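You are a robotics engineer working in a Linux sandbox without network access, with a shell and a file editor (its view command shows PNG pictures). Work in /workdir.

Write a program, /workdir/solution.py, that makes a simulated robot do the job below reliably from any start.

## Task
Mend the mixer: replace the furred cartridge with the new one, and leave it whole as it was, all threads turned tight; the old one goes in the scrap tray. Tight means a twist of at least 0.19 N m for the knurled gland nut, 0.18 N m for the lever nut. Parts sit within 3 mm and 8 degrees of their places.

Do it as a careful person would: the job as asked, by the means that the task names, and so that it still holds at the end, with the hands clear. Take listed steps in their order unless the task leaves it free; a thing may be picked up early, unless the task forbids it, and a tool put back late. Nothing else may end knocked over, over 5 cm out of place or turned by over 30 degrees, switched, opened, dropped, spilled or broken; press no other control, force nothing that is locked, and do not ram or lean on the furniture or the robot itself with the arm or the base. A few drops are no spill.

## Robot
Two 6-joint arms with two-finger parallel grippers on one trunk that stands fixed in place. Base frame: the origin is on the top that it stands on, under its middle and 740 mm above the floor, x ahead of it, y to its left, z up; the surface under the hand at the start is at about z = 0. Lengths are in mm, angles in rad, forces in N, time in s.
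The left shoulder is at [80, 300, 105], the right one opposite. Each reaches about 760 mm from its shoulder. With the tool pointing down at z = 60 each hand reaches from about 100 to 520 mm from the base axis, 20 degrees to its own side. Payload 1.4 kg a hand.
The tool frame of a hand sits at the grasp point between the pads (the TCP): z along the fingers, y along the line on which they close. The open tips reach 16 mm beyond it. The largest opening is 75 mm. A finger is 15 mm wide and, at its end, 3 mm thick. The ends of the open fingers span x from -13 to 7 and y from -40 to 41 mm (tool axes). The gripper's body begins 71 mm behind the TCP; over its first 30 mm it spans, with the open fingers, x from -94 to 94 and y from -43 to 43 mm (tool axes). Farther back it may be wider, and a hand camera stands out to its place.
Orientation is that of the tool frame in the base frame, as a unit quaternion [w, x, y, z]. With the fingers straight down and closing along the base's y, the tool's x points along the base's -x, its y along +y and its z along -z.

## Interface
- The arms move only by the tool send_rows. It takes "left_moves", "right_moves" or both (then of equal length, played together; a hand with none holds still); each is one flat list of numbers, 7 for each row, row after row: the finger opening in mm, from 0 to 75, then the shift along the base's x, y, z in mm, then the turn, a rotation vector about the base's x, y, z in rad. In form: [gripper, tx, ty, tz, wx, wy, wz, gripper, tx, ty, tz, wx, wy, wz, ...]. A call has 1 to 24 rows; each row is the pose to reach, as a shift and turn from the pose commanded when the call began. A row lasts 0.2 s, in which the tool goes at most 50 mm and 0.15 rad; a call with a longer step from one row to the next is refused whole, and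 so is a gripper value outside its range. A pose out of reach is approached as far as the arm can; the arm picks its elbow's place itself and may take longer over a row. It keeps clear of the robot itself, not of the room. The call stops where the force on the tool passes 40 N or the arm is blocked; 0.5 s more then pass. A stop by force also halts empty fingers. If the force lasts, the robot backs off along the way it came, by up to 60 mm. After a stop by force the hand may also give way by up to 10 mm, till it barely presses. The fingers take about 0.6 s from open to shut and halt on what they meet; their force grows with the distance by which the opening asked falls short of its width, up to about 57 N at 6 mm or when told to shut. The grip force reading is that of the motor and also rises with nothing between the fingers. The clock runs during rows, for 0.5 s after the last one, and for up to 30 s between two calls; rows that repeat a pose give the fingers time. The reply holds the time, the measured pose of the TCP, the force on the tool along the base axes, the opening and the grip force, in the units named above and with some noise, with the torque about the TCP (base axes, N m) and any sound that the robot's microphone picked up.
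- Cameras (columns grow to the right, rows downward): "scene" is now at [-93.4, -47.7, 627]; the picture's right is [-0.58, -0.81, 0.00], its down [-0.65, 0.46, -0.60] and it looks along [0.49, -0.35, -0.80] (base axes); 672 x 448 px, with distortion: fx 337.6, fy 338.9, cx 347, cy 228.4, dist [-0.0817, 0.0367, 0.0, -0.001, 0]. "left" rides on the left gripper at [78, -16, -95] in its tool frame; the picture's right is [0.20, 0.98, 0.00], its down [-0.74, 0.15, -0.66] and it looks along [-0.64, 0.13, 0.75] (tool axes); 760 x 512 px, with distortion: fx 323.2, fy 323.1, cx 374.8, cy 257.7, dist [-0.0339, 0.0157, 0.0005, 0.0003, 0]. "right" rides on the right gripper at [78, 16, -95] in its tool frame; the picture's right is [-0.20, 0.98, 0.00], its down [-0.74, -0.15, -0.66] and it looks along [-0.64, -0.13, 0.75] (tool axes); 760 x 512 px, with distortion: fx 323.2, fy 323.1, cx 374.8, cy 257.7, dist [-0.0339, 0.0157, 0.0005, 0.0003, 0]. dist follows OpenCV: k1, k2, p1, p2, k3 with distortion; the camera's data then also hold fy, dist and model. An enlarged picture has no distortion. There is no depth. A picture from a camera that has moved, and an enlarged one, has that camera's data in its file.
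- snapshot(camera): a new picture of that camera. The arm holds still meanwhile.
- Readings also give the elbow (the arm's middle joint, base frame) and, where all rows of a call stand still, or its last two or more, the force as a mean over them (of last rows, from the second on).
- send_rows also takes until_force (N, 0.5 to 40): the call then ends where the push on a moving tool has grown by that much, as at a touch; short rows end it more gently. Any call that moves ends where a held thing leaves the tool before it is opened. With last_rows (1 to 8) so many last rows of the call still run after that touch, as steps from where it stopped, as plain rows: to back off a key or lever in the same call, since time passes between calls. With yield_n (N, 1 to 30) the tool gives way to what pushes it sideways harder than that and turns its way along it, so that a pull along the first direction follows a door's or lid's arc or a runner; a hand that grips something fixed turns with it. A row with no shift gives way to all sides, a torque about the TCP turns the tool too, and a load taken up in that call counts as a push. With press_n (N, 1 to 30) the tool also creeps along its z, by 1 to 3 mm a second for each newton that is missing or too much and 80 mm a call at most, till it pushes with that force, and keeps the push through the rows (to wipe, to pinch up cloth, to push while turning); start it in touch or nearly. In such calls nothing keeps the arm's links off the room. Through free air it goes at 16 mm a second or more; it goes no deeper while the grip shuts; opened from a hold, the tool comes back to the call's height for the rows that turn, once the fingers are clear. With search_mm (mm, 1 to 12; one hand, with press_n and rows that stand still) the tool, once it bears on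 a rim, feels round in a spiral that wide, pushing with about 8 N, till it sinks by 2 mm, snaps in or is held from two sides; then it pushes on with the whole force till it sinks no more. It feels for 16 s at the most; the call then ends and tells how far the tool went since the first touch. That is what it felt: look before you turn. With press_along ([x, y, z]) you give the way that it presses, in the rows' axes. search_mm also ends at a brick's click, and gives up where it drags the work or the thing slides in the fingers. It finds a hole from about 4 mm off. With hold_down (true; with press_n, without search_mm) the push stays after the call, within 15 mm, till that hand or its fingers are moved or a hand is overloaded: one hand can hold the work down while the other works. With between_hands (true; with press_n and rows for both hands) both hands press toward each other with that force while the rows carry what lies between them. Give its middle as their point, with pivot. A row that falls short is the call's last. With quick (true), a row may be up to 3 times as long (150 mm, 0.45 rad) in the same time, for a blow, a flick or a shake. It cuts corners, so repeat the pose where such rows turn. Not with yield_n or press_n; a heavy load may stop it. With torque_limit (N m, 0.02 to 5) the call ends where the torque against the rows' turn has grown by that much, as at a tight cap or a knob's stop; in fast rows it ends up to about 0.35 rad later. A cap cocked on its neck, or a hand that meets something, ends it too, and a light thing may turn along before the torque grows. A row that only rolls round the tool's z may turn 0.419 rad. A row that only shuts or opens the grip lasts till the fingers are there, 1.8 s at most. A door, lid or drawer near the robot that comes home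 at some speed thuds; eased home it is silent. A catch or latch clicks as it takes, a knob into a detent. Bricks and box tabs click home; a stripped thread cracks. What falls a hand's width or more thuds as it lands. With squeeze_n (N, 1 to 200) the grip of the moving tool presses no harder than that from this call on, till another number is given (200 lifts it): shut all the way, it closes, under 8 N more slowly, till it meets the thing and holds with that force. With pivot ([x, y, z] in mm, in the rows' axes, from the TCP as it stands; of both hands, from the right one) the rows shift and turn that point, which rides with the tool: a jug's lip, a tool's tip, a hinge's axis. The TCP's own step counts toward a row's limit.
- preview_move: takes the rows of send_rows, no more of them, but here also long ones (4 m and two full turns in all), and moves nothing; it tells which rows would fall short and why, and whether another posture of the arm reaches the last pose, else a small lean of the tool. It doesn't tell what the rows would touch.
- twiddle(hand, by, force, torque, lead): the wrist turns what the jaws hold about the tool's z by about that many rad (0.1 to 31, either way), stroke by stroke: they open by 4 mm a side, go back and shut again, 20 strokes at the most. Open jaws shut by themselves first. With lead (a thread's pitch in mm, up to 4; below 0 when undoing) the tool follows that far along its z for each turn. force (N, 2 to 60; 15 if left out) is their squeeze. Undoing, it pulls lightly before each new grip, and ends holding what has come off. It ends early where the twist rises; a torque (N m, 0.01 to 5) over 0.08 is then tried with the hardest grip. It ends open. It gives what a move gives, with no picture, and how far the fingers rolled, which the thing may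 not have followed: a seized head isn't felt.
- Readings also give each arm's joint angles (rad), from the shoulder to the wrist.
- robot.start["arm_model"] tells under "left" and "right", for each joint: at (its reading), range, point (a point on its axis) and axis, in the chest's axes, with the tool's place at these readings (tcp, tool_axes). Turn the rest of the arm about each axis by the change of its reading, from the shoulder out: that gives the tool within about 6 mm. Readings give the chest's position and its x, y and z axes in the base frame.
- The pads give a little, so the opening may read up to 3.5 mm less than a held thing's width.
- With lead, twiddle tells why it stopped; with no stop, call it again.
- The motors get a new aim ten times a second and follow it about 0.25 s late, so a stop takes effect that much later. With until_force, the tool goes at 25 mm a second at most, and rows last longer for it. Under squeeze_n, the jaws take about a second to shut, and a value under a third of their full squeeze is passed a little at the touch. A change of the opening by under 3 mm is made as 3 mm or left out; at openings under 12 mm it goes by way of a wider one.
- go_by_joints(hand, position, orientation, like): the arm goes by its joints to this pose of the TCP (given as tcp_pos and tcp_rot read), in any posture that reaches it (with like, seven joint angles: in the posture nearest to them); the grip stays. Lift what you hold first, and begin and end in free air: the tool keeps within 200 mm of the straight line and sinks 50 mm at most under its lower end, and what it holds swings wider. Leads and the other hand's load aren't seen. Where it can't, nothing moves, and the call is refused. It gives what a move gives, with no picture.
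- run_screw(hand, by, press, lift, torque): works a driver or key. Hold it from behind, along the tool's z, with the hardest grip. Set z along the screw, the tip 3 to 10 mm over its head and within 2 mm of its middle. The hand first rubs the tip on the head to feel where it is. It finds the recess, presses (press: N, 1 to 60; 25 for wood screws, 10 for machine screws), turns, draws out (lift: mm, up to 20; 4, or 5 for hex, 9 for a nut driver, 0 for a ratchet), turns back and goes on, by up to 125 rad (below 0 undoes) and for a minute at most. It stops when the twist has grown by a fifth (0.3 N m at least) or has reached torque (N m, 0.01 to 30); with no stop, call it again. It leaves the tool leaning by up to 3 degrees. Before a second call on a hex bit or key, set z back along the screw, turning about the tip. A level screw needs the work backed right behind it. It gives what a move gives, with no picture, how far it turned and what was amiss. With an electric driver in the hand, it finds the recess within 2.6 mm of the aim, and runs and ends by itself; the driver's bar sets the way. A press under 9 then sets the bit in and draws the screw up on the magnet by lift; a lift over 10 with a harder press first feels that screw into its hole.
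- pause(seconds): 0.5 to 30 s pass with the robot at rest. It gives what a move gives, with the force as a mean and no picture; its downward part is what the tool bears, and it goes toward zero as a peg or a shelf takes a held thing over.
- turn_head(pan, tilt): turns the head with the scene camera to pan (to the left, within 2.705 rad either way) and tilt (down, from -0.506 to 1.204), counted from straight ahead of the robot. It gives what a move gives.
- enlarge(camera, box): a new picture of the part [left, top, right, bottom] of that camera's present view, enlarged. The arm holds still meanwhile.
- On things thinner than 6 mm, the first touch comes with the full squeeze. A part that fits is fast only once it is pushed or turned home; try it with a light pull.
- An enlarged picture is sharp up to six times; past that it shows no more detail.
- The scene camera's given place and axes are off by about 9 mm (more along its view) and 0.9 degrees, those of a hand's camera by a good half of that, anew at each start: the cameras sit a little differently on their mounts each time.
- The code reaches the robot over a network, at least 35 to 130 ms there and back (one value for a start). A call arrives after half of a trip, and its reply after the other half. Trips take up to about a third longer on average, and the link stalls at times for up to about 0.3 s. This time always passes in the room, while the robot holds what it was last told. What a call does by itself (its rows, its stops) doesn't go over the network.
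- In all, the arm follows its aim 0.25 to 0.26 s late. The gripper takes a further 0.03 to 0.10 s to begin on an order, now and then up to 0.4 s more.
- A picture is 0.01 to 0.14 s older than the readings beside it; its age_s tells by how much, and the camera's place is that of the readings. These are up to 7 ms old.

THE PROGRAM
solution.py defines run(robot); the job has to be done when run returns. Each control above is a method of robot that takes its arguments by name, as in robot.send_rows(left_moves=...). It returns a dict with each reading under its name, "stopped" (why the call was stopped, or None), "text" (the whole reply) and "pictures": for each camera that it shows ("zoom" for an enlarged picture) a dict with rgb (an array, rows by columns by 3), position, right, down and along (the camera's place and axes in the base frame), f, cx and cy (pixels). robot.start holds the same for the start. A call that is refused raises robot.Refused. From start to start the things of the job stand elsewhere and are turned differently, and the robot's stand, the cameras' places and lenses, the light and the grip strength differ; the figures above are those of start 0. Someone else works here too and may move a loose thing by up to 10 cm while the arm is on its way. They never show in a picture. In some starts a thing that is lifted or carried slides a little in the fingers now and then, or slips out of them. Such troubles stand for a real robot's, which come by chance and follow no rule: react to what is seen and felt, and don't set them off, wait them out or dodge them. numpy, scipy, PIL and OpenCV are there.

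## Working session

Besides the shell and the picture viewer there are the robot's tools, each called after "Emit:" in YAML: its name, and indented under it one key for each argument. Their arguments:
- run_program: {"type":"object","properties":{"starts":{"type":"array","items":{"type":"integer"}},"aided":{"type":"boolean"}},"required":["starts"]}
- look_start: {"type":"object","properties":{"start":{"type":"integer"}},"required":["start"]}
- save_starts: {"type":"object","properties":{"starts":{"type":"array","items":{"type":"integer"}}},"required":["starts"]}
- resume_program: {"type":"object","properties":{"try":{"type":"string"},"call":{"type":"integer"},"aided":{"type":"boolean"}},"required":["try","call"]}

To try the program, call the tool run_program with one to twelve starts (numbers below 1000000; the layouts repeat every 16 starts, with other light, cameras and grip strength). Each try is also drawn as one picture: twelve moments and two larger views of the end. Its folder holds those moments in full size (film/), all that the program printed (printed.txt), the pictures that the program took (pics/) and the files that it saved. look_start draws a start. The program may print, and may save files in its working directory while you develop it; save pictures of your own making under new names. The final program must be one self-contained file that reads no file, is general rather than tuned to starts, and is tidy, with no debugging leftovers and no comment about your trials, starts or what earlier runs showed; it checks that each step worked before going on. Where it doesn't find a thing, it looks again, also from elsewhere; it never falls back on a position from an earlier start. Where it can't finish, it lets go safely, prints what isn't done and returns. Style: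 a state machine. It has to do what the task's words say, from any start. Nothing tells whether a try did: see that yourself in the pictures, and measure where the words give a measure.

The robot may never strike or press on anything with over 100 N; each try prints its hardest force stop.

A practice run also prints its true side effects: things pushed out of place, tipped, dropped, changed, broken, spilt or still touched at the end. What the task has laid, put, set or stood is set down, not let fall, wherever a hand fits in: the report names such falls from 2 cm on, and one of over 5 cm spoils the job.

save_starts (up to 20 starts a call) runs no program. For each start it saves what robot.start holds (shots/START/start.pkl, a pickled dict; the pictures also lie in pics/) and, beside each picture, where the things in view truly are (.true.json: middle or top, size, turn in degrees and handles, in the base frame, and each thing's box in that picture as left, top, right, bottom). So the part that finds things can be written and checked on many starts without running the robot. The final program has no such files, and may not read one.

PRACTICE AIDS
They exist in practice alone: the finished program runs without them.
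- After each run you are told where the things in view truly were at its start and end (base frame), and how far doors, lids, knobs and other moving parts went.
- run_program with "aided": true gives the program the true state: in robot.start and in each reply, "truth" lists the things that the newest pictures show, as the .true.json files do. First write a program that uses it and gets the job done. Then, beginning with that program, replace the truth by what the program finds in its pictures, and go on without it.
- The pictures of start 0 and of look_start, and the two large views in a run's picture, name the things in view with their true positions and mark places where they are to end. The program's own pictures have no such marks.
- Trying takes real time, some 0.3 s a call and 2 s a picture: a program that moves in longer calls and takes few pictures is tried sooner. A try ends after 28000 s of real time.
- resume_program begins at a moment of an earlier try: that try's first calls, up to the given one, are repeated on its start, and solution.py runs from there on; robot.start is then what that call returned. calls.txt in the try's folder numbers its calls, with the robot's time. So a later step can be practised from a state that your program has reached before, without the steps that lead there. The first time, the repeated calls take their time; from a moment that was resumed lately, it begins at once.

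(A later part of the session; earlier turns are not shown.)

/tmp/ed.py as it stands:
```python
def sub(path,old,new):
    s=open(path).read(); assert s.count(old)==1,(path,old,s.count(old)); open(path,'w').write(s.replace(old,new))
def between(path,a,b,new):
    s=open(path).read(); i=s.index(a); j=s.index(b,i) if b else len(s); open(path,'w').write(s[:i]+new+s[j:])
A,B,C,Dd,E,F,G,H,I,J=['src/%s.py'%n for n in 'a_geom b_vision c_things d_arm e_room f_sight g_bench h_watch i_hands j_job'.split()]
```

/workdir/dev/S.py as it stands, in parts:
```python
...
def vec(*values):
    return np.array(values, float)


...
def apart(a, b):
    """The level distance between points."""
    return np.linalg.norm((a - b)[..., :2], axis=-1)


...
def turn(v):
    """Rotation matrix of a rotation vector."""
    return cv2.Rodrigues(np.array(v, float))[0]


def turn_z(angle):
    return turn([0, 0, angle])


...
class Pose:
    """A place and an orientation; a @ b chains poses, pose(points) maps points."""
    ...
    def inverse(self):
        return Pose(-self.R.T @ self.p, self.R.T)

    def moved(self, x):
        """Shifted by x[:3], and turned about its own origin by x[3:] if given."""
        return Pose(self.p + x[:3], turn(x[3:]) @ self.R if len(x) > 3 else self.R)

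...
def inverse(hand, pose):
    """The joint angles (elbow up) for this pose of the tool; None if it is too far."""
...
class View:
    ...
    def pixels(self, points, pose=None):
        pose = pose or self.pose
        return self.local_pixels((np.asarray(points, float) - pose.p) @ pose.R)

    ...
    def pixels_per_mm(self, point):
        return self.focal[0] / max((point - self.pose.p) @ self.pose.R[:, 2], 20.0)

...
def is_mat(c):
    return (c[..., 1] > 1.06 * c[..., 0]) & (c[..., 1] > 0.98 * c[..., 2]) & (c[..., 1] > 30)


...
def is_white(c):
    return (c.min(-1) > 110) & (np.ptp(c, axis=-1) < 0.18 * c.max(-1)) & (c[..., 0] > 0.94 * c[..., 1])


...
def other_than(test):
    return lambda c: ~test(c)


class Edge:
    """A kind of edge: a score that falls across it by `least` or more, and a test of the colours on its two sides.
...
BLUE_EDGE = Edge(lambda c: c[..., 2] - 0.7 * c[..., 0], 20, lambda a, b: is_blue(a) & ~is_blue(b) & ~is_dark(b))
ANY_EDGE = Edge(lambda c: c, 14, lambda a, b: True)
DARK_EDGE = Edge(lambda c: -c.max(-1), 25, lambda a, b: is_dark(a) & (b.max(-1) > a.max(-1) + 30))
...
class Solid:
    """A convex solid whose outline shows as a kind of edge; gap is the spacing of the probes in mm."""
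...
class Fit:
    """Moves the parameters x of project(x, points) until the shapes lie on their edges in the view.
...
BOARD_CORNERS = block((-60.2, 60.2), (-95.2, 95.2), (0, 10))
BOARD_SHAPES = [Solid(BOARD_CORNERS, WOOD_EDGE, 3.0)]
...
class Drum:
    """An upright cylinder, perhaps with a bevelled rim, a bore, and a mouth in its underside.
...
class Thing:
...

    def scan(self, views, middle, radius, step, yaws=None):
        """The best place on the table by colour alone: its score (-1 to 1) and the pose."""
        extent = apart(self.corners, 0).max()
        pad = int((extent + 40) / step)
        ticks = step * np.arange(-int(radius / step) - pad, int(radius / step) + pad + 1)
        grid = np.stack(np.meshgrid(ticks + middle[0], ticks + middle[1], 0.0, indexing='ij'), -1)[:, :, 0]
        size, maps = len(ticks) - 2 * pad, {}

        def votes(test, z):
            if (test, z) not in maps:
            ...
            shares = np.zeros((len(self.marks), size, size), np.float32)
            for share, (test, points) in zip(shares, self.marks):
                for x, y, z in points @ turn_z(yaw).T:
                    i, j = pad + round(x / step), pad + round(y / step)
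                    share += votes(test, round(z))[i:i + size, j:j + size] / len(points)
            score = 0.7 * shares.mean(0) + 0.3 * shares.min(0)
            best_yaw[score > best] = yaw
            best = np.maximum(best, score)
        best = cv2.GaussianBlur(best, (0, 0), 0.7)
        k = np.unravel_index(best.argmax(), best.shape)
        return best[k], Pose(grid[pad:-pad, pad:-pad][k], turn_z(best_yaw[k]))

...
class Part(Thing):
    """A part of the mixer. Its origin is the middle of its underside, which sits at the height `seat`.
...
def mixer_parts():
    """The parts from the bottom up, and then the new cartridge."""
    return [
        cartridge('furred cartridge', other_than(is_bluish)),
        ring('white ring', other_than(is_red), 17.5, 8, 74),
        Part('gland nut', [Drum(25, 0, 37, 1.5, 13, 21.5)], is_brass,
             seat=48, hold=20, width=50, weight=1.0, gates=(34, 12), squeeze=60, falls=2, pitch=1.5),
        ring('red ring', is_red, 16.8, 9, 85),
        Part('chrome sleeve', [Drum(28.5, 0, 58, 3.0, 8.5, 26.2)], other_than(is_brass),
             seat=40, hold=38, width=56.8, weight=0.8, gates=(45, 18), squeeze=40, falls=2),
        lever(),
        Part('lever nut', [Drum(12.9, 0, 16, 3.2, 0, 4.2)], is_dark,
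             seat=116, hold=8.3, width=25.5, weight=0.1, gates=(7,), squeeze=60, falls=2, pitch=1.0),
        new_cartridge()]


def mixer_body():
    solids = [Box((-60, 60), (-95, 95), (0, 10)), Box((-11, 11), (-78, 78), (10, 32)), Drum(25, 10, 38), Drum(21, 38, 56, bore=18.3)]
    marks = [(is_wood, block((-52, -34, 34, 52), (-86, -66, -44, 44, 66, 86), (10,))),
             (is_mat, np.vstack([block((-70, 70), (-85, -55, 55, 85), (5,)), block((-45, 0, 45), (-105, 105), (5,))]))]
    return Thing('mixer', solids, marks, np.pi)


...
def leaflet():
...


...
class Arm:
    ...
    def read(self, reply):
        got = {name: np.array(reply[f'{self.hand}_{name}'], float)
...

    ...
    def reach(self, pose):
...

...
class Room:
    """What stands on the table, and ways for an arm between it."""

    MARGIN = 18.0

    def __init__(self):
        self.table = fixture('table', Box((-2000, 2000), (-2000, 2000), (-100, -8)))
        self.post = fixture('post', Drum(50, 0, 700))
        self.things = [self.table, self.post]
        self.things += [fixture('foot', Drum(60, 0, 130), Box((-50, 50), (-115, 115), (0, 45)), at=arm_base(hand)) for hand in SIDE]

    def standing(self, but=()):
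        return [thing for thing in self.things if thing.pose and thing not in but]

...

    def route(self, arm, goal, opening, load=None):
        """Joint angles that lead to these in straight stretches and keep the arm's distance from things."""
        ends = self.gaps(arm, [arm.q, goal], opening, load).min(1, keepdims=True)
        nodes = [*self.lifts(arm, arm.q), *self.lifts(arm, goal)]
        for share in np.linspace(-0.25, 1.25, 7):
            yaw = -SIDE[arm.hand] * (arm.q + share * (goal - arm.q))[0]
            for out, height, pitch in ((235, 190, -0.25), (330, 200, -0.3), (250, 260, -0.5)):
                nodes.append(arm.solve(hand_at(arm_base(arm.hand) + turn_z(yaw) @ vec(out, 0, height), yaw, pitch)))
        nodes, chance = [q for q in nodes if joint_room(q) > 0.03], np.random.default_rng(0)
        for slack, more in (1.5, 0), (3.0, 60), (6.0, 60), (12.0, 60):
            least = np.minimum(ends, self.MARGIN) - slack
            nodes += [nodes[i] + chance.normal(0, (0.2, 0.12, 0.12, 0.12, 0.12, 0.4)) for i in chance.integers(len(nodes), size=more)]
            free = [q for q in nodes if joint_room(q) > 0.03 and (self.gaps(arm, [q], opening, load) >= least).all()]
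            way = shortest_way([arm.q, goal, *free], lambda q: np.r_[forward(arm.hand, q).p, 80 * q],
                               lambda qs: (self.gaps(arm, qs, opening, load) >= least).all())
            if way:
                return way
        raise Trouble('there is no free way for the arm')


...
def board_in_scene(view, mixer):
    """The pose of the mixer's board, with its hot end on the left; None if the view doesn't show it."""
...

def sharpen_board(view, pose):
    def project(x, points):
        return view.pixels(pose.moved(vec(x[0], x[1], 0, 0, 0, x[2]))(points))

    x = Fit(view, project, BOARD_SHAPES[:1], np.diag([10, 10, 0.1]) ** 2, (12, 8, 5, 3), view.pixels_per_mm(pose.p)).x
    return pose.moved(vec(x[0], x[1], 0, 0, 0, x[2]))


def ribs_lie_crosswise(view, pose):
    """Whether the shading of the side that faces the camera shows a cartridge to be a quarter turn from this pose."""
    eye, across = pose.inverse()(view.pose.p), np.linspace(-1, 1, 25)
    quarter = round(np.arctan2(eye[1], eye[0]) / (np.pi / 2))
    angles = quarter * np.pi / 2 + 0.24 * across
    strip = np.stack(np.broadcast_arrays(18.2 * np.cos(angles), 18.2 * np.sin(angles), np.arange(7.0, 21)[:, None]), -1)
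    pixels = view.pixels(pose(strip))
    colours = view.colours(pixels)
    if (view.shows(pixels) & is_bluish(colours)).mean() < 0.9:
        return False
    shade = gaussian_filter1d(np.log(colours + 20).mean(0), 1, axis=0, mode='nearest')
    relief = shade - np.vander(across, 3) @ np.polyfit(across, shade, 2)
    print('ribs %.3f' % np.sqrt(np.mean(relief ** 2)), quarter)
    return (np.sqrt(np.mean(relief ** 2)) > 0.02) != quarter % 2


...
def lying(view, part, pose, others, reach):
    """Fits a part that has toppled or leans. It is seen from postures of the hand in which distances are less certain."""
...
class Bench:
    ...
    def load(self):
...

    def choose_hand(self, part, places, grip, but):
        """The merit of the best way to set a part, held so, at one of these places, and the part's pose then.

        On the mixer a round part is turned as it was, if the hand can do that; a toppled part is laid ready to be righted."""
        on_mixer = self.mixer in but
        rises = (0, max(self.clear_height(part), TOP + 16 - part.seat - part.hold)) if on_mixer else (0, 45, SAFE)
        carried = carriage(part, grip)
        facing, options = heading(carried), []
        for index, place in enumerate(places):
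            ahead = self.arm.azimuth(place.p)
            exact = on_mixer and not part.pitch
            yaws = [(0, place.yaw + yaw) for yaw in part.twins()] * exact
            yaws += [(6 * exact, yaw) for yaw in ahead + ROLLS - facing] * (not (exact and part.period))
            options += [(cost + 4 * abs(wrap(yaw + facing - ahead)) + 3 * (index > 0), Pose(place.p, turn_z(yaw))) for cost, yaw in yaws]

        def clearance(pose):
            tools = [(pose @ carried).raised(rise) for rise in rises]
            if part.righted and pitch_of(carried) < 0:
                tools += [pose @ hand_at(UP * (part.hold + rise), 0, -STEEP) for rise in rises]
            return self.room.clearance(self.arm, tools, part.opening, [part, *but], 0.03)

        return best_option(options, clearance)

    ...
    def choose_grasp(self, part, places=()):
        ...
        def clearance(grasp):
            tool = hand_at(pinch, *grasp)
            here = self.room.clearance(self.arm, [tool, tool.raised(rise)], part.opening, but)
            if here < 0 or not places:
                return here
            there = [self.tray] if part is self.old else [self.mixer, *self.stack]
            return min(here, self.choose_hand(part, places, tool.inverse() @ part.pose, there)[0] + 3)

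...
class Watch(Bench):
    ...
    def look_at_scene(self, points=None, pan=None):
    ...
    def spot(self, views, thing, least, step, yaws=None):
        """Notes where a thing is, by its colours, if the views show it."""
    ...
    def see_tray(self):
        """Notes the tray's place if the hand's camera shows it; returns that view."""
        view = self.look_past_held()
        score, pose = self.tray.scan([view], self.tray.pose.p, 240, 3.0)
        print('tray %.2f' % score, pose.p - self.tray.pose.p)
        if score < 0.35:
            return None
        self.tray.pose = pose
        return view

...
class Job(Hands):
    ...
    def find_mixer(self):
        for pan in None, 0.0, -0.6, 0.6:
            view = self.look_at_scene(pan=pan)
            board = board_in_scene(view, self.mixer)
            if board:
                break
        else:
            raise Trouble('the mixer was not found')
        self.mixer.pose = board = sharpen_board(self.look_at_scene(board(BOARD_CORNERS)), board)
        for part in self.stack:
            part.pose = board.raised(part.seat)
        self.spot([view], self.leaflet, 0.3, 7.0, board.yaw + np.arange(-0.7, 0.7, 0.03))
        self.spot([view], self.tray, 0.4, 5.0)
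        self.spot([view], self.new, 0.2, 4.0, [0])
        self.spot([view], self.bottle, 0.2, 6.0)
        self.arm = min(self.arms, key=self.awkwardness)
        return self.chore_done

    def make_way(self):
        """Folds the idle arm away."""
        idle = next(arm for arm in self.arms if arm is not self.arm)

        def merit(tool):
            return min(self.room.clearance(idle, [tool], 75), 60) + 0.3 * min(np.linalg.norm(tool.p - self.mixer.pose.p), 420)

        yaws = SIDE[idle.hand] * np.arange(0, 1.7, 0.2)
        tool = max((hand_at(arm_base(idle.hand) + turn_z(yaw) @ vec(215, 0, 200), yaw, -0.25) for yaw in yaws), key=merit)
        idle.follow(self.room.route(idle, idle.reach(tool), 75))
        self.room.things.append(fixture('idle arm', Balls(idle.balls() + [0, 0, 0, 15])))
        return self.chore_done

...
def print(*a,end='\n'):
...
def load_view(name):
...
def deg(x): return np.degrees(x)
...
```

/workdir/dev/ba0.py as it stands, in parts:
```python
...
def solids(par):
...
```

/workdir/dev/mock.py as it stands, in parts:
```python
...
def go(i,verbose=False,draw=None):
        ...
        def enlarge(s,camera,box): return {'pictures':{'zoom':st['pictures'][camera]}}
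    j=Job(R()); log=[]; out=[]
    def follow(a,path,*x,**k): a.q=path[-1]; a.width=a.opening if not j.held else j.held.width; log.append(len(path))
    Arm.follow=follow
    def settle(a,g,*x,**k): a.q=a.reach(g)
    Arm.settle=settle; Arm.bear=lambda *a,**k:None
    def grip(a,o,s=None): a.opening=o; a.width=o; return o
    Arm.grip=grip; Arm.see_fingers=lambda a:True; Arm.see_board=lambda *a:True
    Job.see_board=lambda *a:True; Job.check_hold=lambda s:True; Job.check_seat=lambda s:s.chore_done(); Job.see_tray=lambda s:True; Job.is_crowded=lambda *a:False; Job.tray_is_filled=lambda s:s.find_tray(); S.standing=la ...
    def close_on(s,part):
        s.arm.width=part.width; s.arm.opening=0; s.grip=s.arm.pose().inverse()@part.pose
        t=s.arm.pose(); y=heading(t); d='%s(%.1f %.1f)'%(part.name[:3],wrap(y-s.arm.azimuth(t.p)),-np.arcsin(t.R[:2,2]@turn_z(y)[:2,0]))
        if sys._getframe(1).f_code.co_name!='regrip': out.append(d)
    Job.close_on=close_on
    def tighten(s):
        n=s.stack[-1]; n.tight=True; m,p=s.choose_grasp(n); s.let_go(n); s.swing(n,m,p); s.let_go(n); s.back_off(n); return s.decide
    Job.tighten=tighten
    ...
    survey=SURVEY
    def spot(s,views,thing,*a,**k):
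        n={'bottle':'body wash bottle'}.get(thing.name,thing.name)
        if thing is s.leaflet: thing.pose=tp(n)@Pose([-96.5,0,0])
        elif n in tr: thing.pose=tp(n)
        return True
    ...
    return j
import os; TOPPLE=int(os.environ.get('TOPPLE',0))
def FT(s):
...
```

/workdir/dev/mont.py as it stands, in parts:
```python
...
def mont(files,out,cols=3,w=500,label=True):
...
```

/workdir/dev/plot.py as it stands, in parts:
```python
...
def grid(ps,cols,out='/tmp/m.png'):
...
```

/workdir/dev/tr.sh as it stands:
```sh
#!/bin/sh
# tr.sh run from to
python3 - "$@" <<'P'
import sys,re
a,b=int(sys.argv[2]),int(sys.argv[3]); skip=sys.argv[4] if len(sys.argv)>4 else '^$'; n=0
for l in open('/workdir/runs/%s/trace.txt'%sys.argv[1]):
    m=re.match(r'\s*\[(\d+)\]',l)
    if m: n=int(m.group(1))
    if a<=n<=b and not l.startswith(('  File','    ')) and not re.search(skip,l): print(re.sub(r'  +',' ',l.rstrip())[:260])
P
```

```bash
cd /workdir && dev/tr.sh 032_start166 484 720 'settle|board|strange|None$|^examine \[\]|hold' | sed -e "s/.*'knurled': \([^)]*)\).*/GLAND \1/" | cut -c1-170 | head -70
```

```text
 [485] grip 0 -> 48.6 [141.53 63.94 23.08] F [0.1 0.1 0.8] T [ 0.03 0.05 -0.04]
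[487] 794s == fit gland nut ['whi']
 [488] stopped in row 7 (left hand): the held thing left the tool; the commanded pose is now the measured one
TRUTH {'new car': ([350.0, 120.0, 79.0], 92.0, 0), 'chrome ': ([209.0, 133.0, 29.0], -106.0, 0), 'mixer l': ([409.0, 390.0, 8.0], -75.0, 3), 'lever n': ([354.0, 280.0, 8.
[488] TROUBLE stopped in row 7 (left hand): the held thing left the tool; the commanded pose is now the ['rise', 'slide', 'follow', 'send']
fit: stopped in row 7 (left hand): the held thing left the tool; the commanded pose is now the measured one
[488] 797s == recover gland nut ['whi']
 [490] grip 18 -> 17.9 [139.24 70.37 106.48] F [-0.1 0.3 -0.1] T [-0.03 -0.03 0. ]
 [491] go_by_joints None []
[491] 800s == hunt ['whi']
examine ['2 0.0 0.43', '2 0.0 0.46'] [130.53 160.33 0.8 ]
examine ['1 -2.8 0.41', '2 0.0 0.46', '2 0.0 0.44'] [124.89 167.67 -8.96]
examine ['1 1.6 0.74'] [317.97 229.43 6.08]
examine ['1 1.6 0.62'] [315.65 192.55 2.91]
examine ['1 1.6 0.63'] [314.56 192.43 3.56]
examine ['2 0.0 0.63'] [121.71 170.96 -0.27]
 [503] examined gland nut [117.43 168.91 0. ] (2, array([121.71, 170.96, -0.27]), 'yaw 0', 'TRUE d[-1.55 -3.63 -0.77] yaw 0.0 tilt 180')
examine ['0 0.3 0.48', '1 2.5 0.51', '1 -0.6 0.49', '1 0.9 0.46', '1 -2.2 0.43', '2 -0.0 0.55', '2 -0.0 0.53'] [ -60.23 -114.83 4.08]
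examine ['2 0.0 0.45'] [-157.85 -367.81 6.65]
examine ['0 0.3 0.45', '2 -0.0 0.62', '2 0.0 0.45'] [123.38 169.33 0.74]
 [512] examined gland nut [125.43 168.91 0. ] (2, array([123.38, 169.33, 0.74]), 'yaw -0', 'TRUE d[ 0.1 -4.87 0.23] yaw 0.0 tilt 180')
examine ['2 0.0 0.45'] [124.04 169.51 0.71]
examine ['1 -1.6 0.44'] [307.35 199.99 -7.35]
examine ['1 1.6 0.61'] [334.8 196.1 17.04]
examine ['1 -1.6 0.65', '1 1.6 0.67'] [311.78 196.26 11.07]
TRUTH {'new car': ([350.0, 120.0, 79.0], 92.0, 0), 'chrome ': ([209.0, 133.0, 29.0], -106.0, 0), 'mixer l': ([409.0, 390.0, 8.0], -75.0, 3), 'lever n': ([354.0, 280.0, 8.
[532] TROUBLE the gland nut was not found ['hunt']
hunt: the gland nut was not found
[532] 1061s == recover ['whi']
 [534] grip 93 -> 74.6 [182.71 477.56 189.94] F [ 0.9 -0.7 0. ] T [0.04 0.02 0.01]
[534] 1085s == hunt ['whi']
examine ['2 0.0 0.49', '2 0.0 0.45'] [124.27 167.96 -0.28]
examine ['2 0.0 0.46', '2 0.0 0.42'] [124.17 168.15 0.44]
examine ['1 1.6 0.63'] [325. 230.71 -6.03]
examine ['1 1.6 0.65'] [309.83 192.89 9.5 ]
examine ['2 0.0 0.63'] [121.73 170.92 -0.66]
 [546] examined gland nut [123.43 164.91 0. ] (2, array([121.73, 170.92, -0.66]), 'yaw 0', 'TRUE d[-1.55 -3.67 -1.16] yaw 0.0 tilt 180')
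examine ['0 0.3 0.45', '1 2.5 0.51', '1 -0.6 0.49', '1 0.9 0.45', '1 -2.2 0.46', '2 -0.0 0.54', '2 -0.0 0.51'] [ -52.2 -102.37 12.98]
examine ['0 0.3 0.46', '2 0.0 0.59', '2 0.0 0.44'] [123.62 169.67 0.39]
 [555] examined gland nut [125.43 168.91 0. ] (2, array([123.62, 169.67, 0.39]), 'yaw 0', 'TRUE d[ 0.4 -4.88 -0.11] yaw -0.0 tilt 180')
examine ['1 -1.6 0.46'] [307.77 200.07 -7.64]
examine ['1 -1.6 0.58', '1 1.6 0.62'] [333.59 196.24 18.1 ]
examine ['1 1.6 0.65'] [315.82 196.63 4.2 ]
TRUTH {'new car': ([350.0, 120.0, 79.0], 92.0, 0), 'chrome ': ([209.0, 133.0, 29.0], -106.0, 0), 'mixer l': ([409.0, 390.0, 8.0], -75.0, 3), 'lever n': ([354.0, 280.0, 8.
[575] TROUBLE the gland nut was not found ['hunt']
hunt: the gland nut was not found
[575] 1357s == recover ['whi']
 [577] grip 93 -> 74.6 [181.33 477.1 190.22] F [ 0.9 -0.7 0.3] T [-0.01 0.03 0.02]
[577] 1382s == hunt ['whi']
examine ['2 -0.0 0.45', '2 0.0 0.42'] [124.34 167.79 -8.39]
examine ['2 -0.0 0.46', '2 0.0 0.43'] [124.42 167.76 -8.61]
examine ['1 1.6 0.69'] [318.44 229.53 6.21]
examine ['1 1.6 0.62'] [314.11 192.62 3.83]
examine ['2 0.0 0.60'] [121.76 170.71 -0.15]
 [589] examined gland nut [119.43 168.91 0. ] (2, array([121.76, 170.71, -0.15]), 'yaw 0', 'TRUE d[-1.51 -3.87 -0.65] yaw 0.0 tilt 180')
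examine ['0 0.3 0.54', '1 -0.6 0.45', '1 2.5 0.49', '1 1.0 0.68', '1 -2.2 0.48', '2 -0.0 0.57', '2 -0.0 0.58'] [ -68.9 -125.8 -3.7]
examine ['2 -0.0 0.65'] [122.07 170.03 0.2 ]
examine ['2 -0.0 0.44'] [120.74 166.1 -0.07]
examine ['0 0.3 0.45', '2 -0.0 0.58', '2 -0.0 0.43'] [123.54 169.5 0.55]
 [600] examined gland nut [115.43 170.91 0. ] (2, array([123.54, 169.5 , 0.55]), 'yaw -0', 'TRUE d[ 0.27 -4.66 0.05] yaw 0.0 tilt 180')
examine ['0 0.3 0.48', '2 0.0 0.48', '2 -0.0 0.57'] [123.59 169.58 0.53]
 [602] examined gland nut [151.43 176.91 0. ] (2, array([123.59, 169.58, 0.53]), 'yaw -0', 'TRUE d[ 0.3 -4.53 0.02] yaw -0.0 tilt 180')
examine ['2 0.0 0.58'] [123.46 169.89 -0.62]
examine ['2 -0.0 0.58'] [120.27 167.71 -0.84]
 [609] examined gland nut [123.59 169.58 0. ] (2, array([120.27, 167.71, -0.84]), 'yaw -0', 'TRUE d[-2.78 -6.84 -1.34] yaw 0.0 tilt 180')
[609] 1587s == right ['whi']
 [611] find chrome sleeve 0 True [216.27 134.01 1.38] yaw -16.2 e0.73 TRUE d[-0.08 -0.85 1.38] yaw -0.0 tilt 0
 [613] find gland nut 2 True [122.73 169.87 -0.51] yaw 0.0 e0.59 TRUE d[-0.46 -4.64 -1.01] yaw -0.0 tilt 180
 [616] find gland nut 2 True [121.28 169.92 0.52] yaw -0.1 e0.57 TRUE d[-0.73 -4.48 -0.02] yaw -0.0 tilt 180
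 [618] grip 0 -> 48.6 [122.32 169.79 17.08] F [ 1.6 -1.6 0.4] T [-0.02 0.04 0. ]
```

```bash
cd /workdir && cat > dev/t16.py <<'E'
import sys; sys.path.insert(0,'dev')
from t14 import *
from mont import mont
V=[load_view('runs/032_start166/v%04d'%n) for n in (503,512,609,611,613,616) if os.path.exists('runs/032_start166/v%04d.cam'%n)]
for m in (0,19,19.5,20,20.5,21,21.5,22,22.5,23):
    part=Part('gland nut', [Drum(25, 0, 37, 1.5, 13, m)], is_brass,seat=48, hold=20, width=50, weight=1.0, gates=(34, 12), squeeze=60, falls=2, pitch=1.5)
    r=[lying(v,part.postures[2],Pose([122,170,0]),[],9) for v in V]; print(m,np.array([x.edges for x in r]))
mont([np.clip(v.image,0,255).astype(np.uint8)[...,::-1] for v in V],'/tmp/m.jpg',3,600)
E
python3 dev/t16.py
```

```text
0 [0.8  0.8  0.48 0.   0.76 0.68]
19 [0.38 0.64 0.38 0.   0.6  0.53]
19.5 [0.39 0.61 0.37 0.   0.58 0.49]
20 [0.38 0.59 0.37 0.   0.57 0.51]
20.5 [0.32 0.59 0.29 0.   0.59 0.52]
21 [0.6  0.61 0.45 0.   0.59 0.57]
21.5 [0.63 0.59 0.45 0.   0.57 0.63]
22 [0.72 0.74 0.63 0.   0.66 0.74]
22.5 [0.78 0.78 0.77 0.   0.78 0.7 ]
23 [0.52 0.61 0.39 0.   0.67 0.6 ]
```

View /tmp/m.jpg

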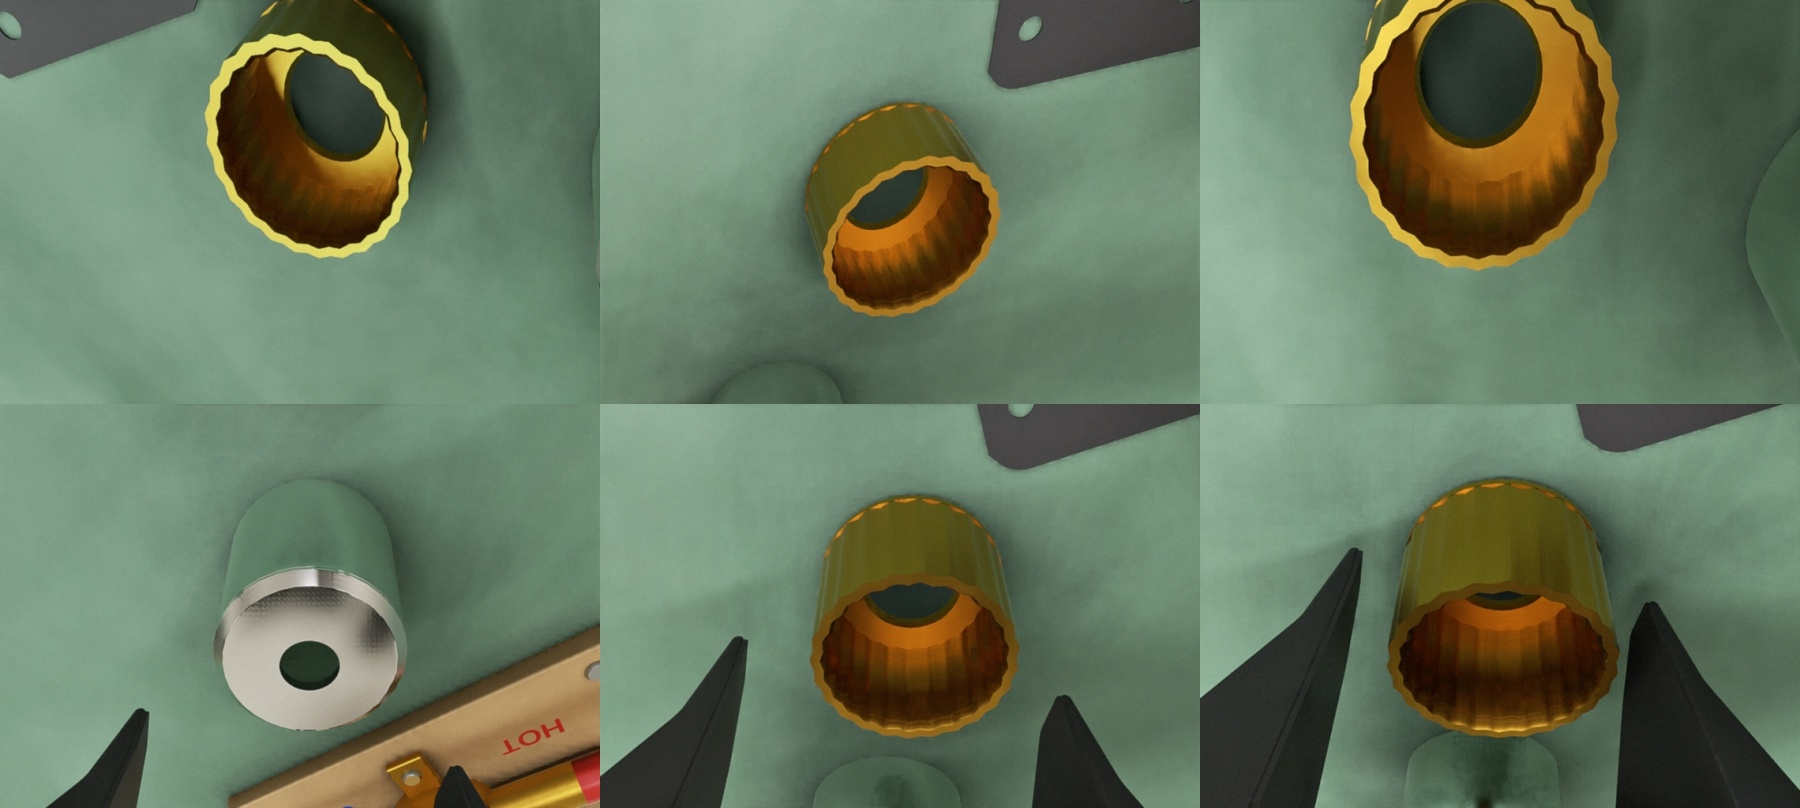

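```bash
cd /workdir && python3 - <<'E'
exec(open('/tmp/ed.py').read())
sub(C,"Drum(25, 0, 37, 1.5, 13, 21.5)","Drum(25, 0, 37, 1.5, 13, 22.4)")
E
cat > dev/t16.py <<'E'
import sys; sys.path.insert(0,'dev')
from t14 import *
V=[(load_view('runs/%s/v%04d'%(r,n)),p,k) for r,n,p,k in [('031_start147',239,Pose([70,-112,0]),2),('031_start147',242,Pose([70,-110,0]),2),('031_start147',247,Pose([70,-112,0]),2),('031_start148',205,Pose([325,-295,4],turn([0.2,0.1,0])),2),('028_start118',597,Pose([427,295,0],turn_z(-1.55)),1)]]
for m in (25.6,26,26.3,26.6,27):
    part=Part('chrome sleeve', [Drum(28.5, 0, 58, 3.0, 8.5, m)], other_than(is_brass),seat=40, hold=38, width=56.8, weight=0.8, gates=(45, 18), squeeze=40, falls=2)
    print(m,np.array([lying(v,part.postures[k],p,[],9).edges for v,p,k in V]))
E
python3 dev/t16.py
cat > dev/t18.py <<'E'
import sys; sys.path.insert(0,'dev')
from S import *
import builtins,glob; print=builtins.print
from mont import mont
WHITE_EDGE = Edge(lambda c: c.min(-1), 20, lambda a, b: is_white(a) & is_mat(b))
def sharpen(view,pose,shapes,spread,reaches):
    def placed(x): return pose.moved(vec(x[0], x[1], 0, 0, 0, x[2]))
    fit=Fit(view, lambda x,p: view.pixels(placed(x)(p)), shapes, np.diag(spread) ** 2, reaches, view.pixels_per_mm(pose.p))
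    return placed(fit.x),fit
ims=[]
for run in sorted(glob.glob('runs/0[23][28]_*')):
    if run[5:8] not in('028','032'): continue
    log=pickle.load(open(run+'/log.pkl','rb')); t=log[0][3]['truth']; t=t['things'] if isinstance(t,dict) else t
    x=[x for x in t if x['name']=='leaflet' and 'centre' in x][0]; T=Pose(x['centre'][:2]+[0],turn_z(np.radians(x['yaw']+90)))@Pose([-96.5,0,0])
    v=load_view(sorted(glob.glob(run+'/s0*.cam'))[0]); L=leaflet(); b=board_in_scene(v,mixer_body())
    s,P=L.scan([v],vec(260,-80),740,7.0,b.yaw+np.arange(-.7,.7,.03)); d=T.inverse()@P
    Q,f=sharpen(v,P,[Solid(L.solids[0].corners,WHITE_EDGE,6.0)],(25,25,.06),(40,30,20,12,8,5)); e=T.inverse()@Q
    print(run[5:],int(run[14:])%16,'%.2f'%s,d.p[:2],'%.1f'%deg(d.yaw),'->',e.p[:2],'%.1f'%deg(e.yaw),f.count,f.shown)
    im=np.clip(v.image,0,255).astype(np.uint8).copy(); im[v.blind>0]=im[v.blind>0]//2+40
    for pose,c in (P,(255,0,0)),(Q,(255,0,255)),(T,(0,0,255)): cv2.polylines(im,[np.int32(v.pixels(pose(L.solids[0].corners[[0,1,3,2]])))],True,c,1)
    if run[5:8]=='032': ims.append(im[...,::-1])
mont(ims[:9],'/tmp/m.jpg',3,600)
E
python3 dev/t18.py
```

```text
25.6 [0.74 0.59 0.34 0.51 0.5 ]
26 [0.84 0.63 0.39 0.48 0.41]
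26.3 [0.89 0.65 0.46 0.5  0.41]
26.6 [0.82 0.7  0.43 0.55 0.42]
27 [0.66 0.51 0.38 0.51 0.47]
028_start112 0 0.59 [-14.73 -15.46] 3.7 -> [-12.39 -15.45] -0.1 [118] [145]
028_start113 1 0.54 [32.38 11.77] -1.4 -> [34.6  10.55] -0.8 [110] [161]
028_start114 2 0.61 [-21.71  -2.33] 3.2 -> [-10.42   3.56] -0.3 [149] [150]
028_start115 3 0.66 [-0.38 -7.69] 2.1 -> [ 5.01 -3.01] 0.3 [108] [181]
028_start116 4 0.64 [-7.57 -1.45] -2.7 -> [-1.1  -1.69] -0.6 [166] [172]
028_start117 5 0.44 [-5.73 16.04] -2.6 -> [-5.03 12.42] -0.1 [87] [91]
028_start118 6 0.82 [  4.96 -12.23] 2.9 -> [ 9.53 -1.98] -0.8 [107] [240]
028_start119 7 0.95 [-1.11 12.24] -0.9 -> [ 0.96 16.13] -0.1 [186] [240]
028_start120 8 0.42 [ 9.1  20.75] -4.4 -> [15.47  7.34] 0.3 [99] [103]
028_start121 9 0.71 [-12.87  -4.28] 4.6 -> [-12.36   2.33] 0.1 [115] [192]
028_start122 10 0.68 [ 6.12 -3.61] -2.9 -> [11.2   2.22] -1.4 [90] [189]
028_start123 11 0.44 [ 16.15 -15.55] 3.0 -> [19.57 -7.5 ] 1.3 [102] [116]
032_start160 0 0.82 [ 2.86 17.89] -1.4 -> [ 4.46 16.76] -0.6 [108] [209]
032_start161 1 0.67 [ 14.07 -28.54] -1.4 -> [ 23.52 -22.03] -0.4 [117] [206]
032_start162 2 0.53 [16.72 10.99] -2.3 -> [16.9   7.54] 0.4 [99] [150]
032_start163 3 0.67 [-14.5   -0.94] 2.1 -> [-17.88  -3.7 ] -0.1 [155] [188]
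032_start164 4 0.69 [-15.66  19.16] -4.4 -> [-6.39 15.03] -3.4 [138] [179]
032_start165 5 0.43 [-5.73 16.04] -4.3 -> [-7.63  8.91] -0.7 [69] [88]
032_start166 6 0.85 [10.78 15.15] -0.5 -> [16.73 17.32] -0.4 [118] [236]
032_start168 8 0.41 [ 41.66 -16.54] -1.4 -> [ 41.01 -15.47] 0.5 [106] [113]
032_start169 9 0.71 [1.84 8.97] -0.1 -> [0.85 2.94] 0.2 [119] [202]
032_start170 10 0.73 [19.99 -1.66] 0.6 -> [21.81  0.78] -0.9 [120] [198]
032_start173 13 0.57 [11.28 -4.28] 0.4 -> [ 12.59 -10.02] 0.9 [113] [148]
032_start175 15 0.66 [2.5 8. ] -0.6 -> [6.96 0.84] 0.4 [123] [186]
```

View /tmp/m.jpg

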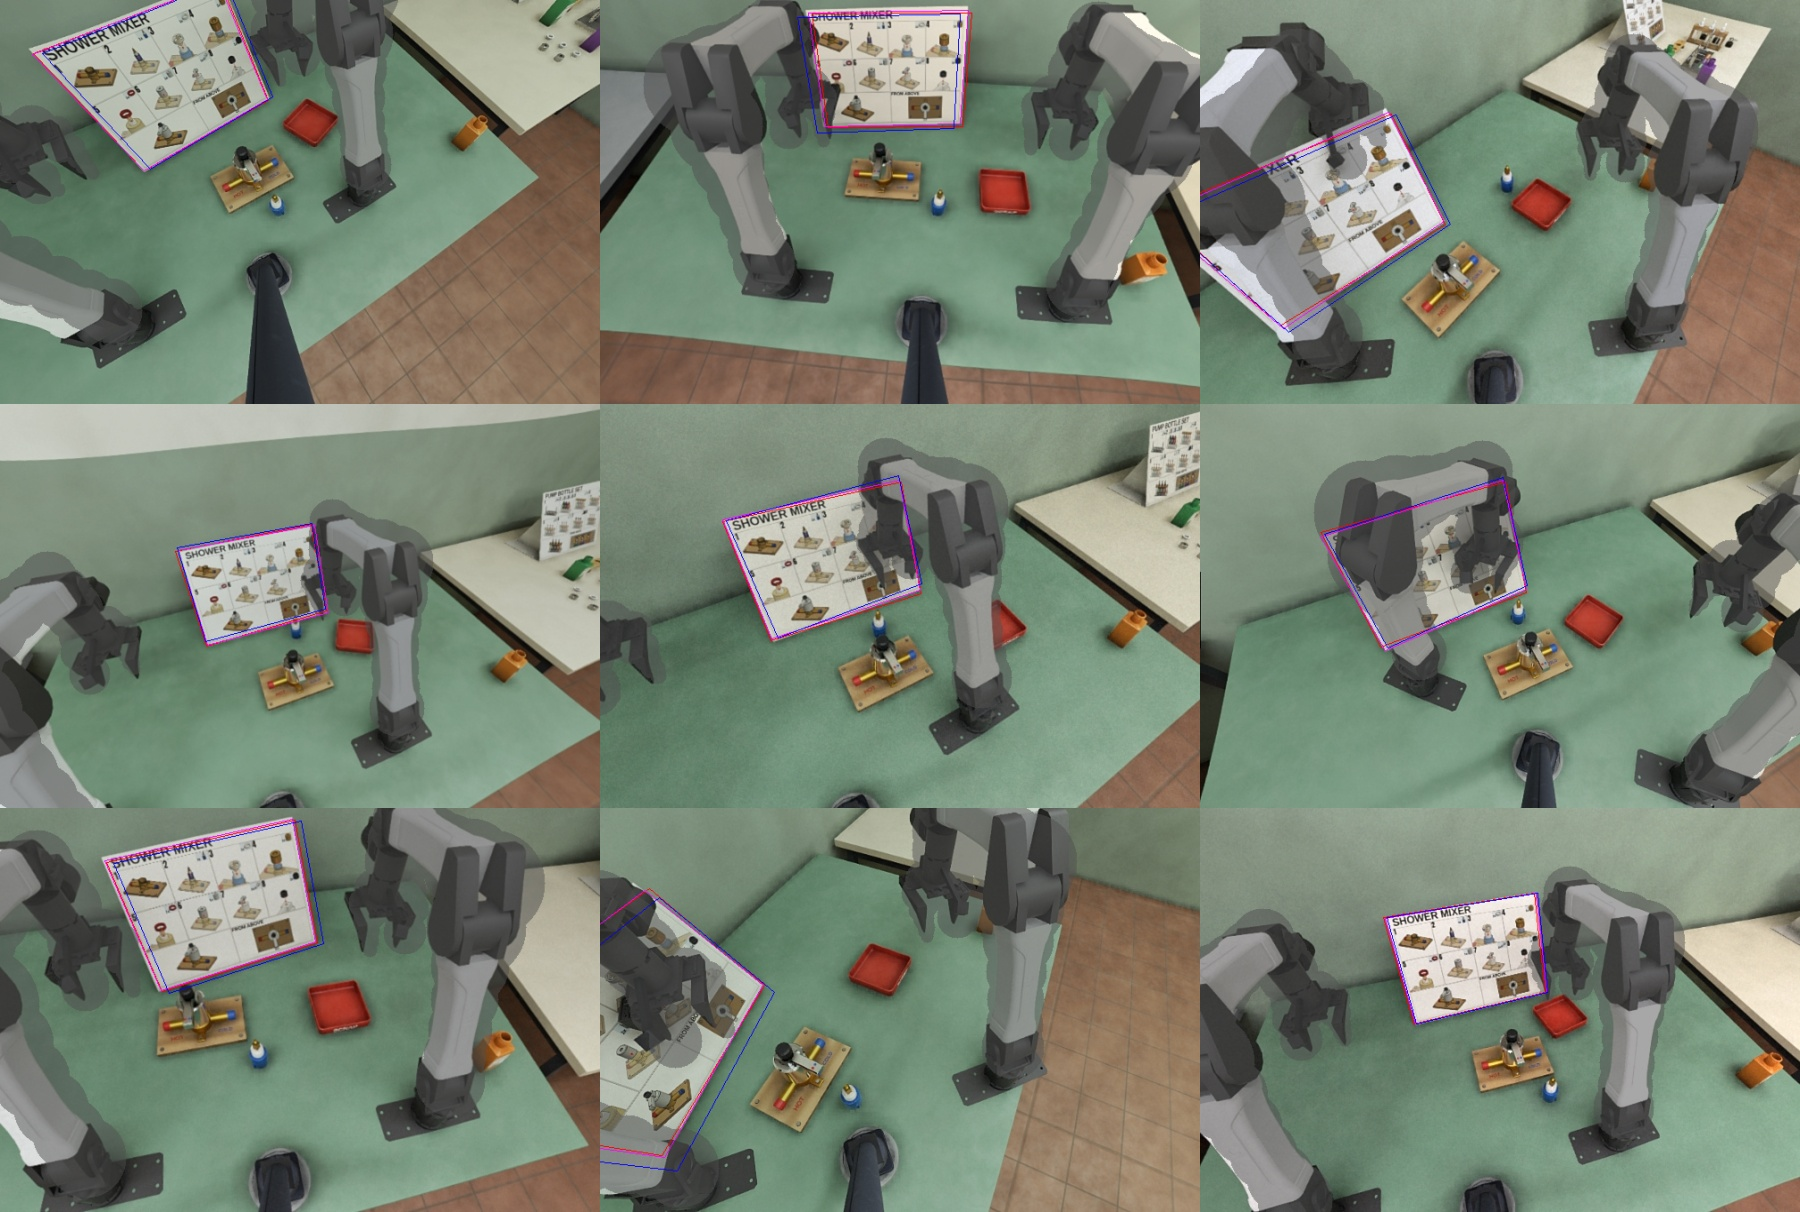

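```bash
cd /workdir && python3 - <<'E'
exec(open('/tmp/ed.py').read())
sub(C,"Drum(28.5, 0, 58, 3.0, 8.5, 26.2)","Drum(28.5, 0, 58, 3.0, 8.5, 26.4)")
sub(B,"ANY_EDGE = Edge","PAPER_EDGE = Edge(lambda c: c.min(-1), 20, lambda a, b: is_white(a) & is_mat(b))\nANY_EDGE = Edge")
between(F,'def sharpen_board(','def ribs_lie','''def sharpen(view, pose, shape, reach):
    """The pose of a large thing on the table, fitted to an outline that lies within so many mm."""
    def placed(x):
        return pose.moved(vec(x[0], x[1], 0, 0, 0, x[2]))

    return placed(Fit(view, lambda x, p: view.pixels(placed(x)(p)), [shape], np.diag([reach, reach, 0.1]) ** 2,
                      np.geomspace(reach, 3, 6), view.pixels_per_mm(pose.p)).x)


''')
sub(J,"sharpen_board(self.look_at_scene(board(BOARD_CORNERS)), board)","sharpen(self.look_at_scene(board(BOARD_CORNERS)), board, BOARD_SHAPES[0], 12)")
sub(J,'''        self.spot([view], self.leaflet, 0.3, 7.0, board.yaw + np.arange(-0.7, 0.7, 0.03))
''','''        if self.spot([view], self.leaflet, 0.3, 7.0, board.yaw + np.arange(-0.7, 0.7, 0.03)):
            self.leaflet.pose = sharpen(view, self.leaflet.pose, Solid(self.leaflet.solids[0].corners, PAPER_EDGE, 6.0), 35)
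''')
sub(J,'''        """Folds the idle arm away."""''','''        """Folds the idle arm away, with a wide berth, since places are still rough."""''')
sub(J,"self.room.route(idle, idle.reach(tool), 75))","self.room.route(idle, idle.reach(tool), 75, margin=55.0))")
sub(E,'''    MARGIN = 18.0

''','')
sub(E,'''    def route(self, arm, goal, opening, load=None):
        """Joint angles that lead to these in straight stretches and keep the arm's distance from things."""''','''    def route(self, arm, goal, opening, load=None, margin=18.0):
        """Joint angles that lead to these in straight stretches, as clear of things as the two ends are, up to the margin."""''')
sub(E,'''        for slack, more in (1.5, 0), (3.0, 60), (6.0, 60), (12.0, 60):
            least = np.minimum(ends, self.MARGIN) - slack
''','''        for slack, more in (0.08, 0), (0.17, 60), (0.33, 60), (0.67, 60):
            least = np.minimum(ends, margin) - slack * margin
''')
sub(C,'''    def scan(self, views, middle, radius, step, yaws=None):
        """The best place on the table by colour alone: its score (-1 to 1) and the pose."""''','''    def scan(self, views, middle, radius, step, yaws=None, pull=0.0):
        """The best place on the table by colour alone: its score (-1 to 1) and the pose. Each mm from the middle costs `pull`."""''')
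sub(C,'''        best = cv2.GaussianBlur(best, (0, 0), 0.7)
        k = np.unravel_index(best.argmax(), best.shape)
        return best[k], Pose(grid[pad:-pad, pad:-pad][k], turn_z(best_yaw[k]))''','''        best, places = cv2.GaussianBlur(best, (0, 0), 0.7), grid[pad:-pad, pad:-pad]
        k = np.unravel_index((best - pull * apart(places[..., :2], middle[:2])).argmax(), best.shape)
        return best[k], Pose(places[k], turn_z(best_yaw[k]))''')
sub(H,"self.tray.scan([view], self.tray.pose.p, 240, 3.0)","self.tray.scan([view], self.tray.pose.p, 240, 3.0, pull=0.002)")
sub(G,'''    def choose_hand(self, part, places, grip, but):''','''    def choose_hand(self, part, places, grip, but, room=0.03):''')
sub(G,"tools, part.opening, [part, *but], 0.03)","tools, part.opening, [part, *but], room)")
sub(G,"tool.inverse() @ part.pose, there)[0] + 3)","tool.inverse() @ part.pose, there, 0.07)[0] + 3)")
E
cat src/[a-y]_*.py dev/harness.py > dev/S.py; sed -i 's/    def spot(s,views,thing,\*a,\*\*k):/    S.sharpen=(lambda f:lambda v,p,sh,r:p if r>20 else f(v,p,sh,r))(SHARPEN)\n    def spot(s,views,thing,*a,**k):/; s/^import os; TOPPLE/SHARPEN=S.sharpen\nimport os; TOPPLE/' dev/mock.py; sed -i 's/Job.find=lambda \*a,\*\*k:True;/Job.find=lambda *a,**k:True;/' dev/mock.py; tail -8 dev/mock.py; time python3 dev/mock.py 0 1 2 3 4 5 6 7 8 9 10 11 13 14 15 2>&1 | sed 's/->([-0-9,]*)//g; s/-0\.0/0/g; s/0\.0/0/g' | cut -c1-300
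```

```text
    return j
SHARPEN=S.sharpen
import os; TOPPLE=int(os.environ.get('TOPPLE',0))
def FT(s):
    t=s.vantage(s.tray.pose.p,130,100); s.travel(t)
SURVEY=Job.survey; SD=Job.set_down; ARC=Job.arc
if __name__=='__main__':
    for i in (map(int,sys.argv[1:]) if sys.argv[1:] else range(16)): go(i,len(sys.argv)>1)
0 right 3.3s lev(0 -0.2) arc3.6  lev(-0.8 -0.2)  chr(0 -0.2)  red(0 -0.2)  gla(0 -0.2) arc3.8  whi(0 -0.2)  fur(0 -0.2)  new(0.4 -0.2) whi(0 -0.2) gla(0 -0.2) red(-1.4 -0.2) chr(0 -0.2) lev(0 -0.2) lev(0.2 -0.2)
1 left 4.5s lev(0 -0.2) arc3.2  lev(0.5 -0.2)  chr(0 -0.2)  red(0 -0.2)  gla(0 -0.2) arc3.8  whi(0 -0.2)  fur(0 -0.7)  new(0.2 -0.2) whi(0.8 -0.2) gla(-1.0 -0.2) red(-1.2 -0.2) chr(0 -0.2) lev(0 -0.2) lev(-0.8 -0.1)
2 right 4.4s lev(0 -0.3) arc2.2  lev(-0.4 -0.2)  chr(0 -0.3)  red(0 -0.2)  gla(0 -0.3) arc3.6  whi(0 -0.2)  fur(0 -0.2)  new(-0.2 -0.3) whi(0 -0.2) gla(0 -0.3) red(-1.0 -0.2) chr(0 -0.3) lev(0 -0.3) lev(0 -0.4)
3 right 3.4s lev(0 -0.2) arc3.6  lev(-0.6 -0.2)  chr(0 -0.2)  red(0 -0.2)  gla(0 -0.2) arc3.8  whi(0 -0.2)  fur(0 -0.2)  new(0 -0.2) whi(0.4 -0.2) gla(-0.2 -0.2) red(-1.0 -0.2) chr(0 -0.2) lev(0 -0.2) lev(0 -0.2)
4 right 3.3s lev(0 -0.2) arc3.4  lev(-0.5 -0.2)  chr(0 -0.2)  red(0 -0.2)  gla(0 -0.2) arc4.0  whi(0 -0.2)  fur(0 -0.2)  new(0 -0.2) whi(0 -0.2) gla(0 -0.2) red(0 -0.2) chr(0 -0.2) lev(0 -0.2) lev(-0.4 -0.2)
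5 right 6.0s lev(0 -0.3) arc2.4  lev(-0.5 -0.2)  chr(0 -0.3)  red(0 -0.2)  gla(0 -0.2) arc3.8  whi(0 -0.2)  fur(0 -0.2)  new(0 -0.5) whi(0 -0.2) gla(1.4 -0.4) red(-0.2 -0.2) chr(0 -0.3) lev(0 -0.3) lev(0.2 -0.3)
6 left 4.2s lev(0 -0.2) arc3.4  lev(0.5 -0.2)  chr(0 -0.2)  red(0 -0.2)  gla(0 -0.2) arc3.8  whi(0 -0.2)  fur(0 -0.8)  new(0 -0.2) whi(0 -0.2) gla(0 -0.2) red(0 -0.2) chr(0 -0.2) lev(0 -0.2) lev(0 -0.2)
7 left 4.4s lev(0 -0.2) arc3.2  lev(0.5 -0.2)  chr(0 -0.2)  red(0 -0.2)  gla(0 -0.2) arc3.8  whi(0 -0.2)  fur(0 -0.7)  new(0 -0.2) whi(0 -0.2) gla(-1.0 -0.2) red(0 -0.2) chr(0 -0.2) lev(0 -0.2) lev(-0.8 -0.1)
8 right 19.5s lev(0 -0.3) arc2.4  lev(-0.4 -0.2)  chr(0 -0.3)  red(0 -0.2)  gla(0 -0.2) arc3.8  whi(0 -0.2)  fur(0 -0.2)  new(1.6 -0.5) whi(0 -0.2) gla(0 -0.2) red(0 -0.2) chr(0.2 -0.3) lev(0 -0.3) lev(0 -0.2)
9 right 3.3s lev(0 -0.2) arc3.4  lev(-0.6 -0.2)  chr(0 -0.2)  red(0 -0.2)  gla(0 -0.2) arc3.8  whi(0 -0.2)  fur(0 -0.2)  new(-0.6 -0.2) whi(-1.0 -0.2) gla(0 -0.2) red(0 -0.2) chr(0 -0.2) lev(0 -0.2) lev(0.4 -0.2)
10 right 3.5s lev(0 -0.2) arc3.6  lev(-0.7 -0.2)  chr(0 -0.2)  red(0 -0.2)  gla(0 -0.2) arc3.8  whi(0 -0.2)  fur(0 -0.2)  new(0 -0.2) whi(-0.4 -0.1) gla(0 -0.2) red(0 -0.2) chr(0.4 -0.2) lev(0 -0.2) lev(0 -0.2)
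11 right 5.1s lev(0 -0.2) arc2.2  lev(-0.4 -0.2)  chr(0 -0.3)  red(0 -0.2)  gla(0 -0.2) arc3.8  whi(0 -0.2)  fur(0 -0.2)  new(0.2 -0.2) whi(-0.4 -0.2) gla(0.8 -0.2) red(-0.2 -0.3) chr(0 -0.3) lev(0 -0.3) lev(0.6 -0.4)
13 right 3.4s lev(0 -0.2) arc3.6  lev(-0.4 -0.2)  chr(0 -0.2)  red(0 -0.2)  gla(0 -0.2) arc3.8  whi(0 -0.2)  fur(0 -0.2)  new(0 -0.2) whi(0.2 -0.2) gla(0 -0.2) red(0.2 -0.3) chr(-0.4 -0.2) lev(0 -0.2) lev(0 -0.2)
14 right 4.4s lev(0 -0.3) arc2.4  lev(-0.5 -0.2)  chr(0 -0.3)  red(0 -0.2)  gla(0 -0.2) arc3.8  whi(0 -0.2)  fur(0 -0.2)  new(0 -0.4) whi(1.0 -0.3) gla(-0.4 -0.3) red(-0.2 -0.2) chr(0 -0.3) lev(0 -0.3) lev(0.2 -0.3)
15 right 3.3s lev(0 -0.2) arc3.6  lev(-0.7 -0.2)  chr(0 -0.2)  red(0 -0.2)  gla(0 -0.2) arc3.8  whi(0 -0.2)  fur(0 -0.2)  new(0 -0.2) whi(0 -0.2) gla(0 -0.2) red(0 -0.2) chr(0 -0.2) lev(0 -0.2) lev(0.2 -0.2)
real	1m16.588s
user	1m15.914s
sys	0m0.856s
```

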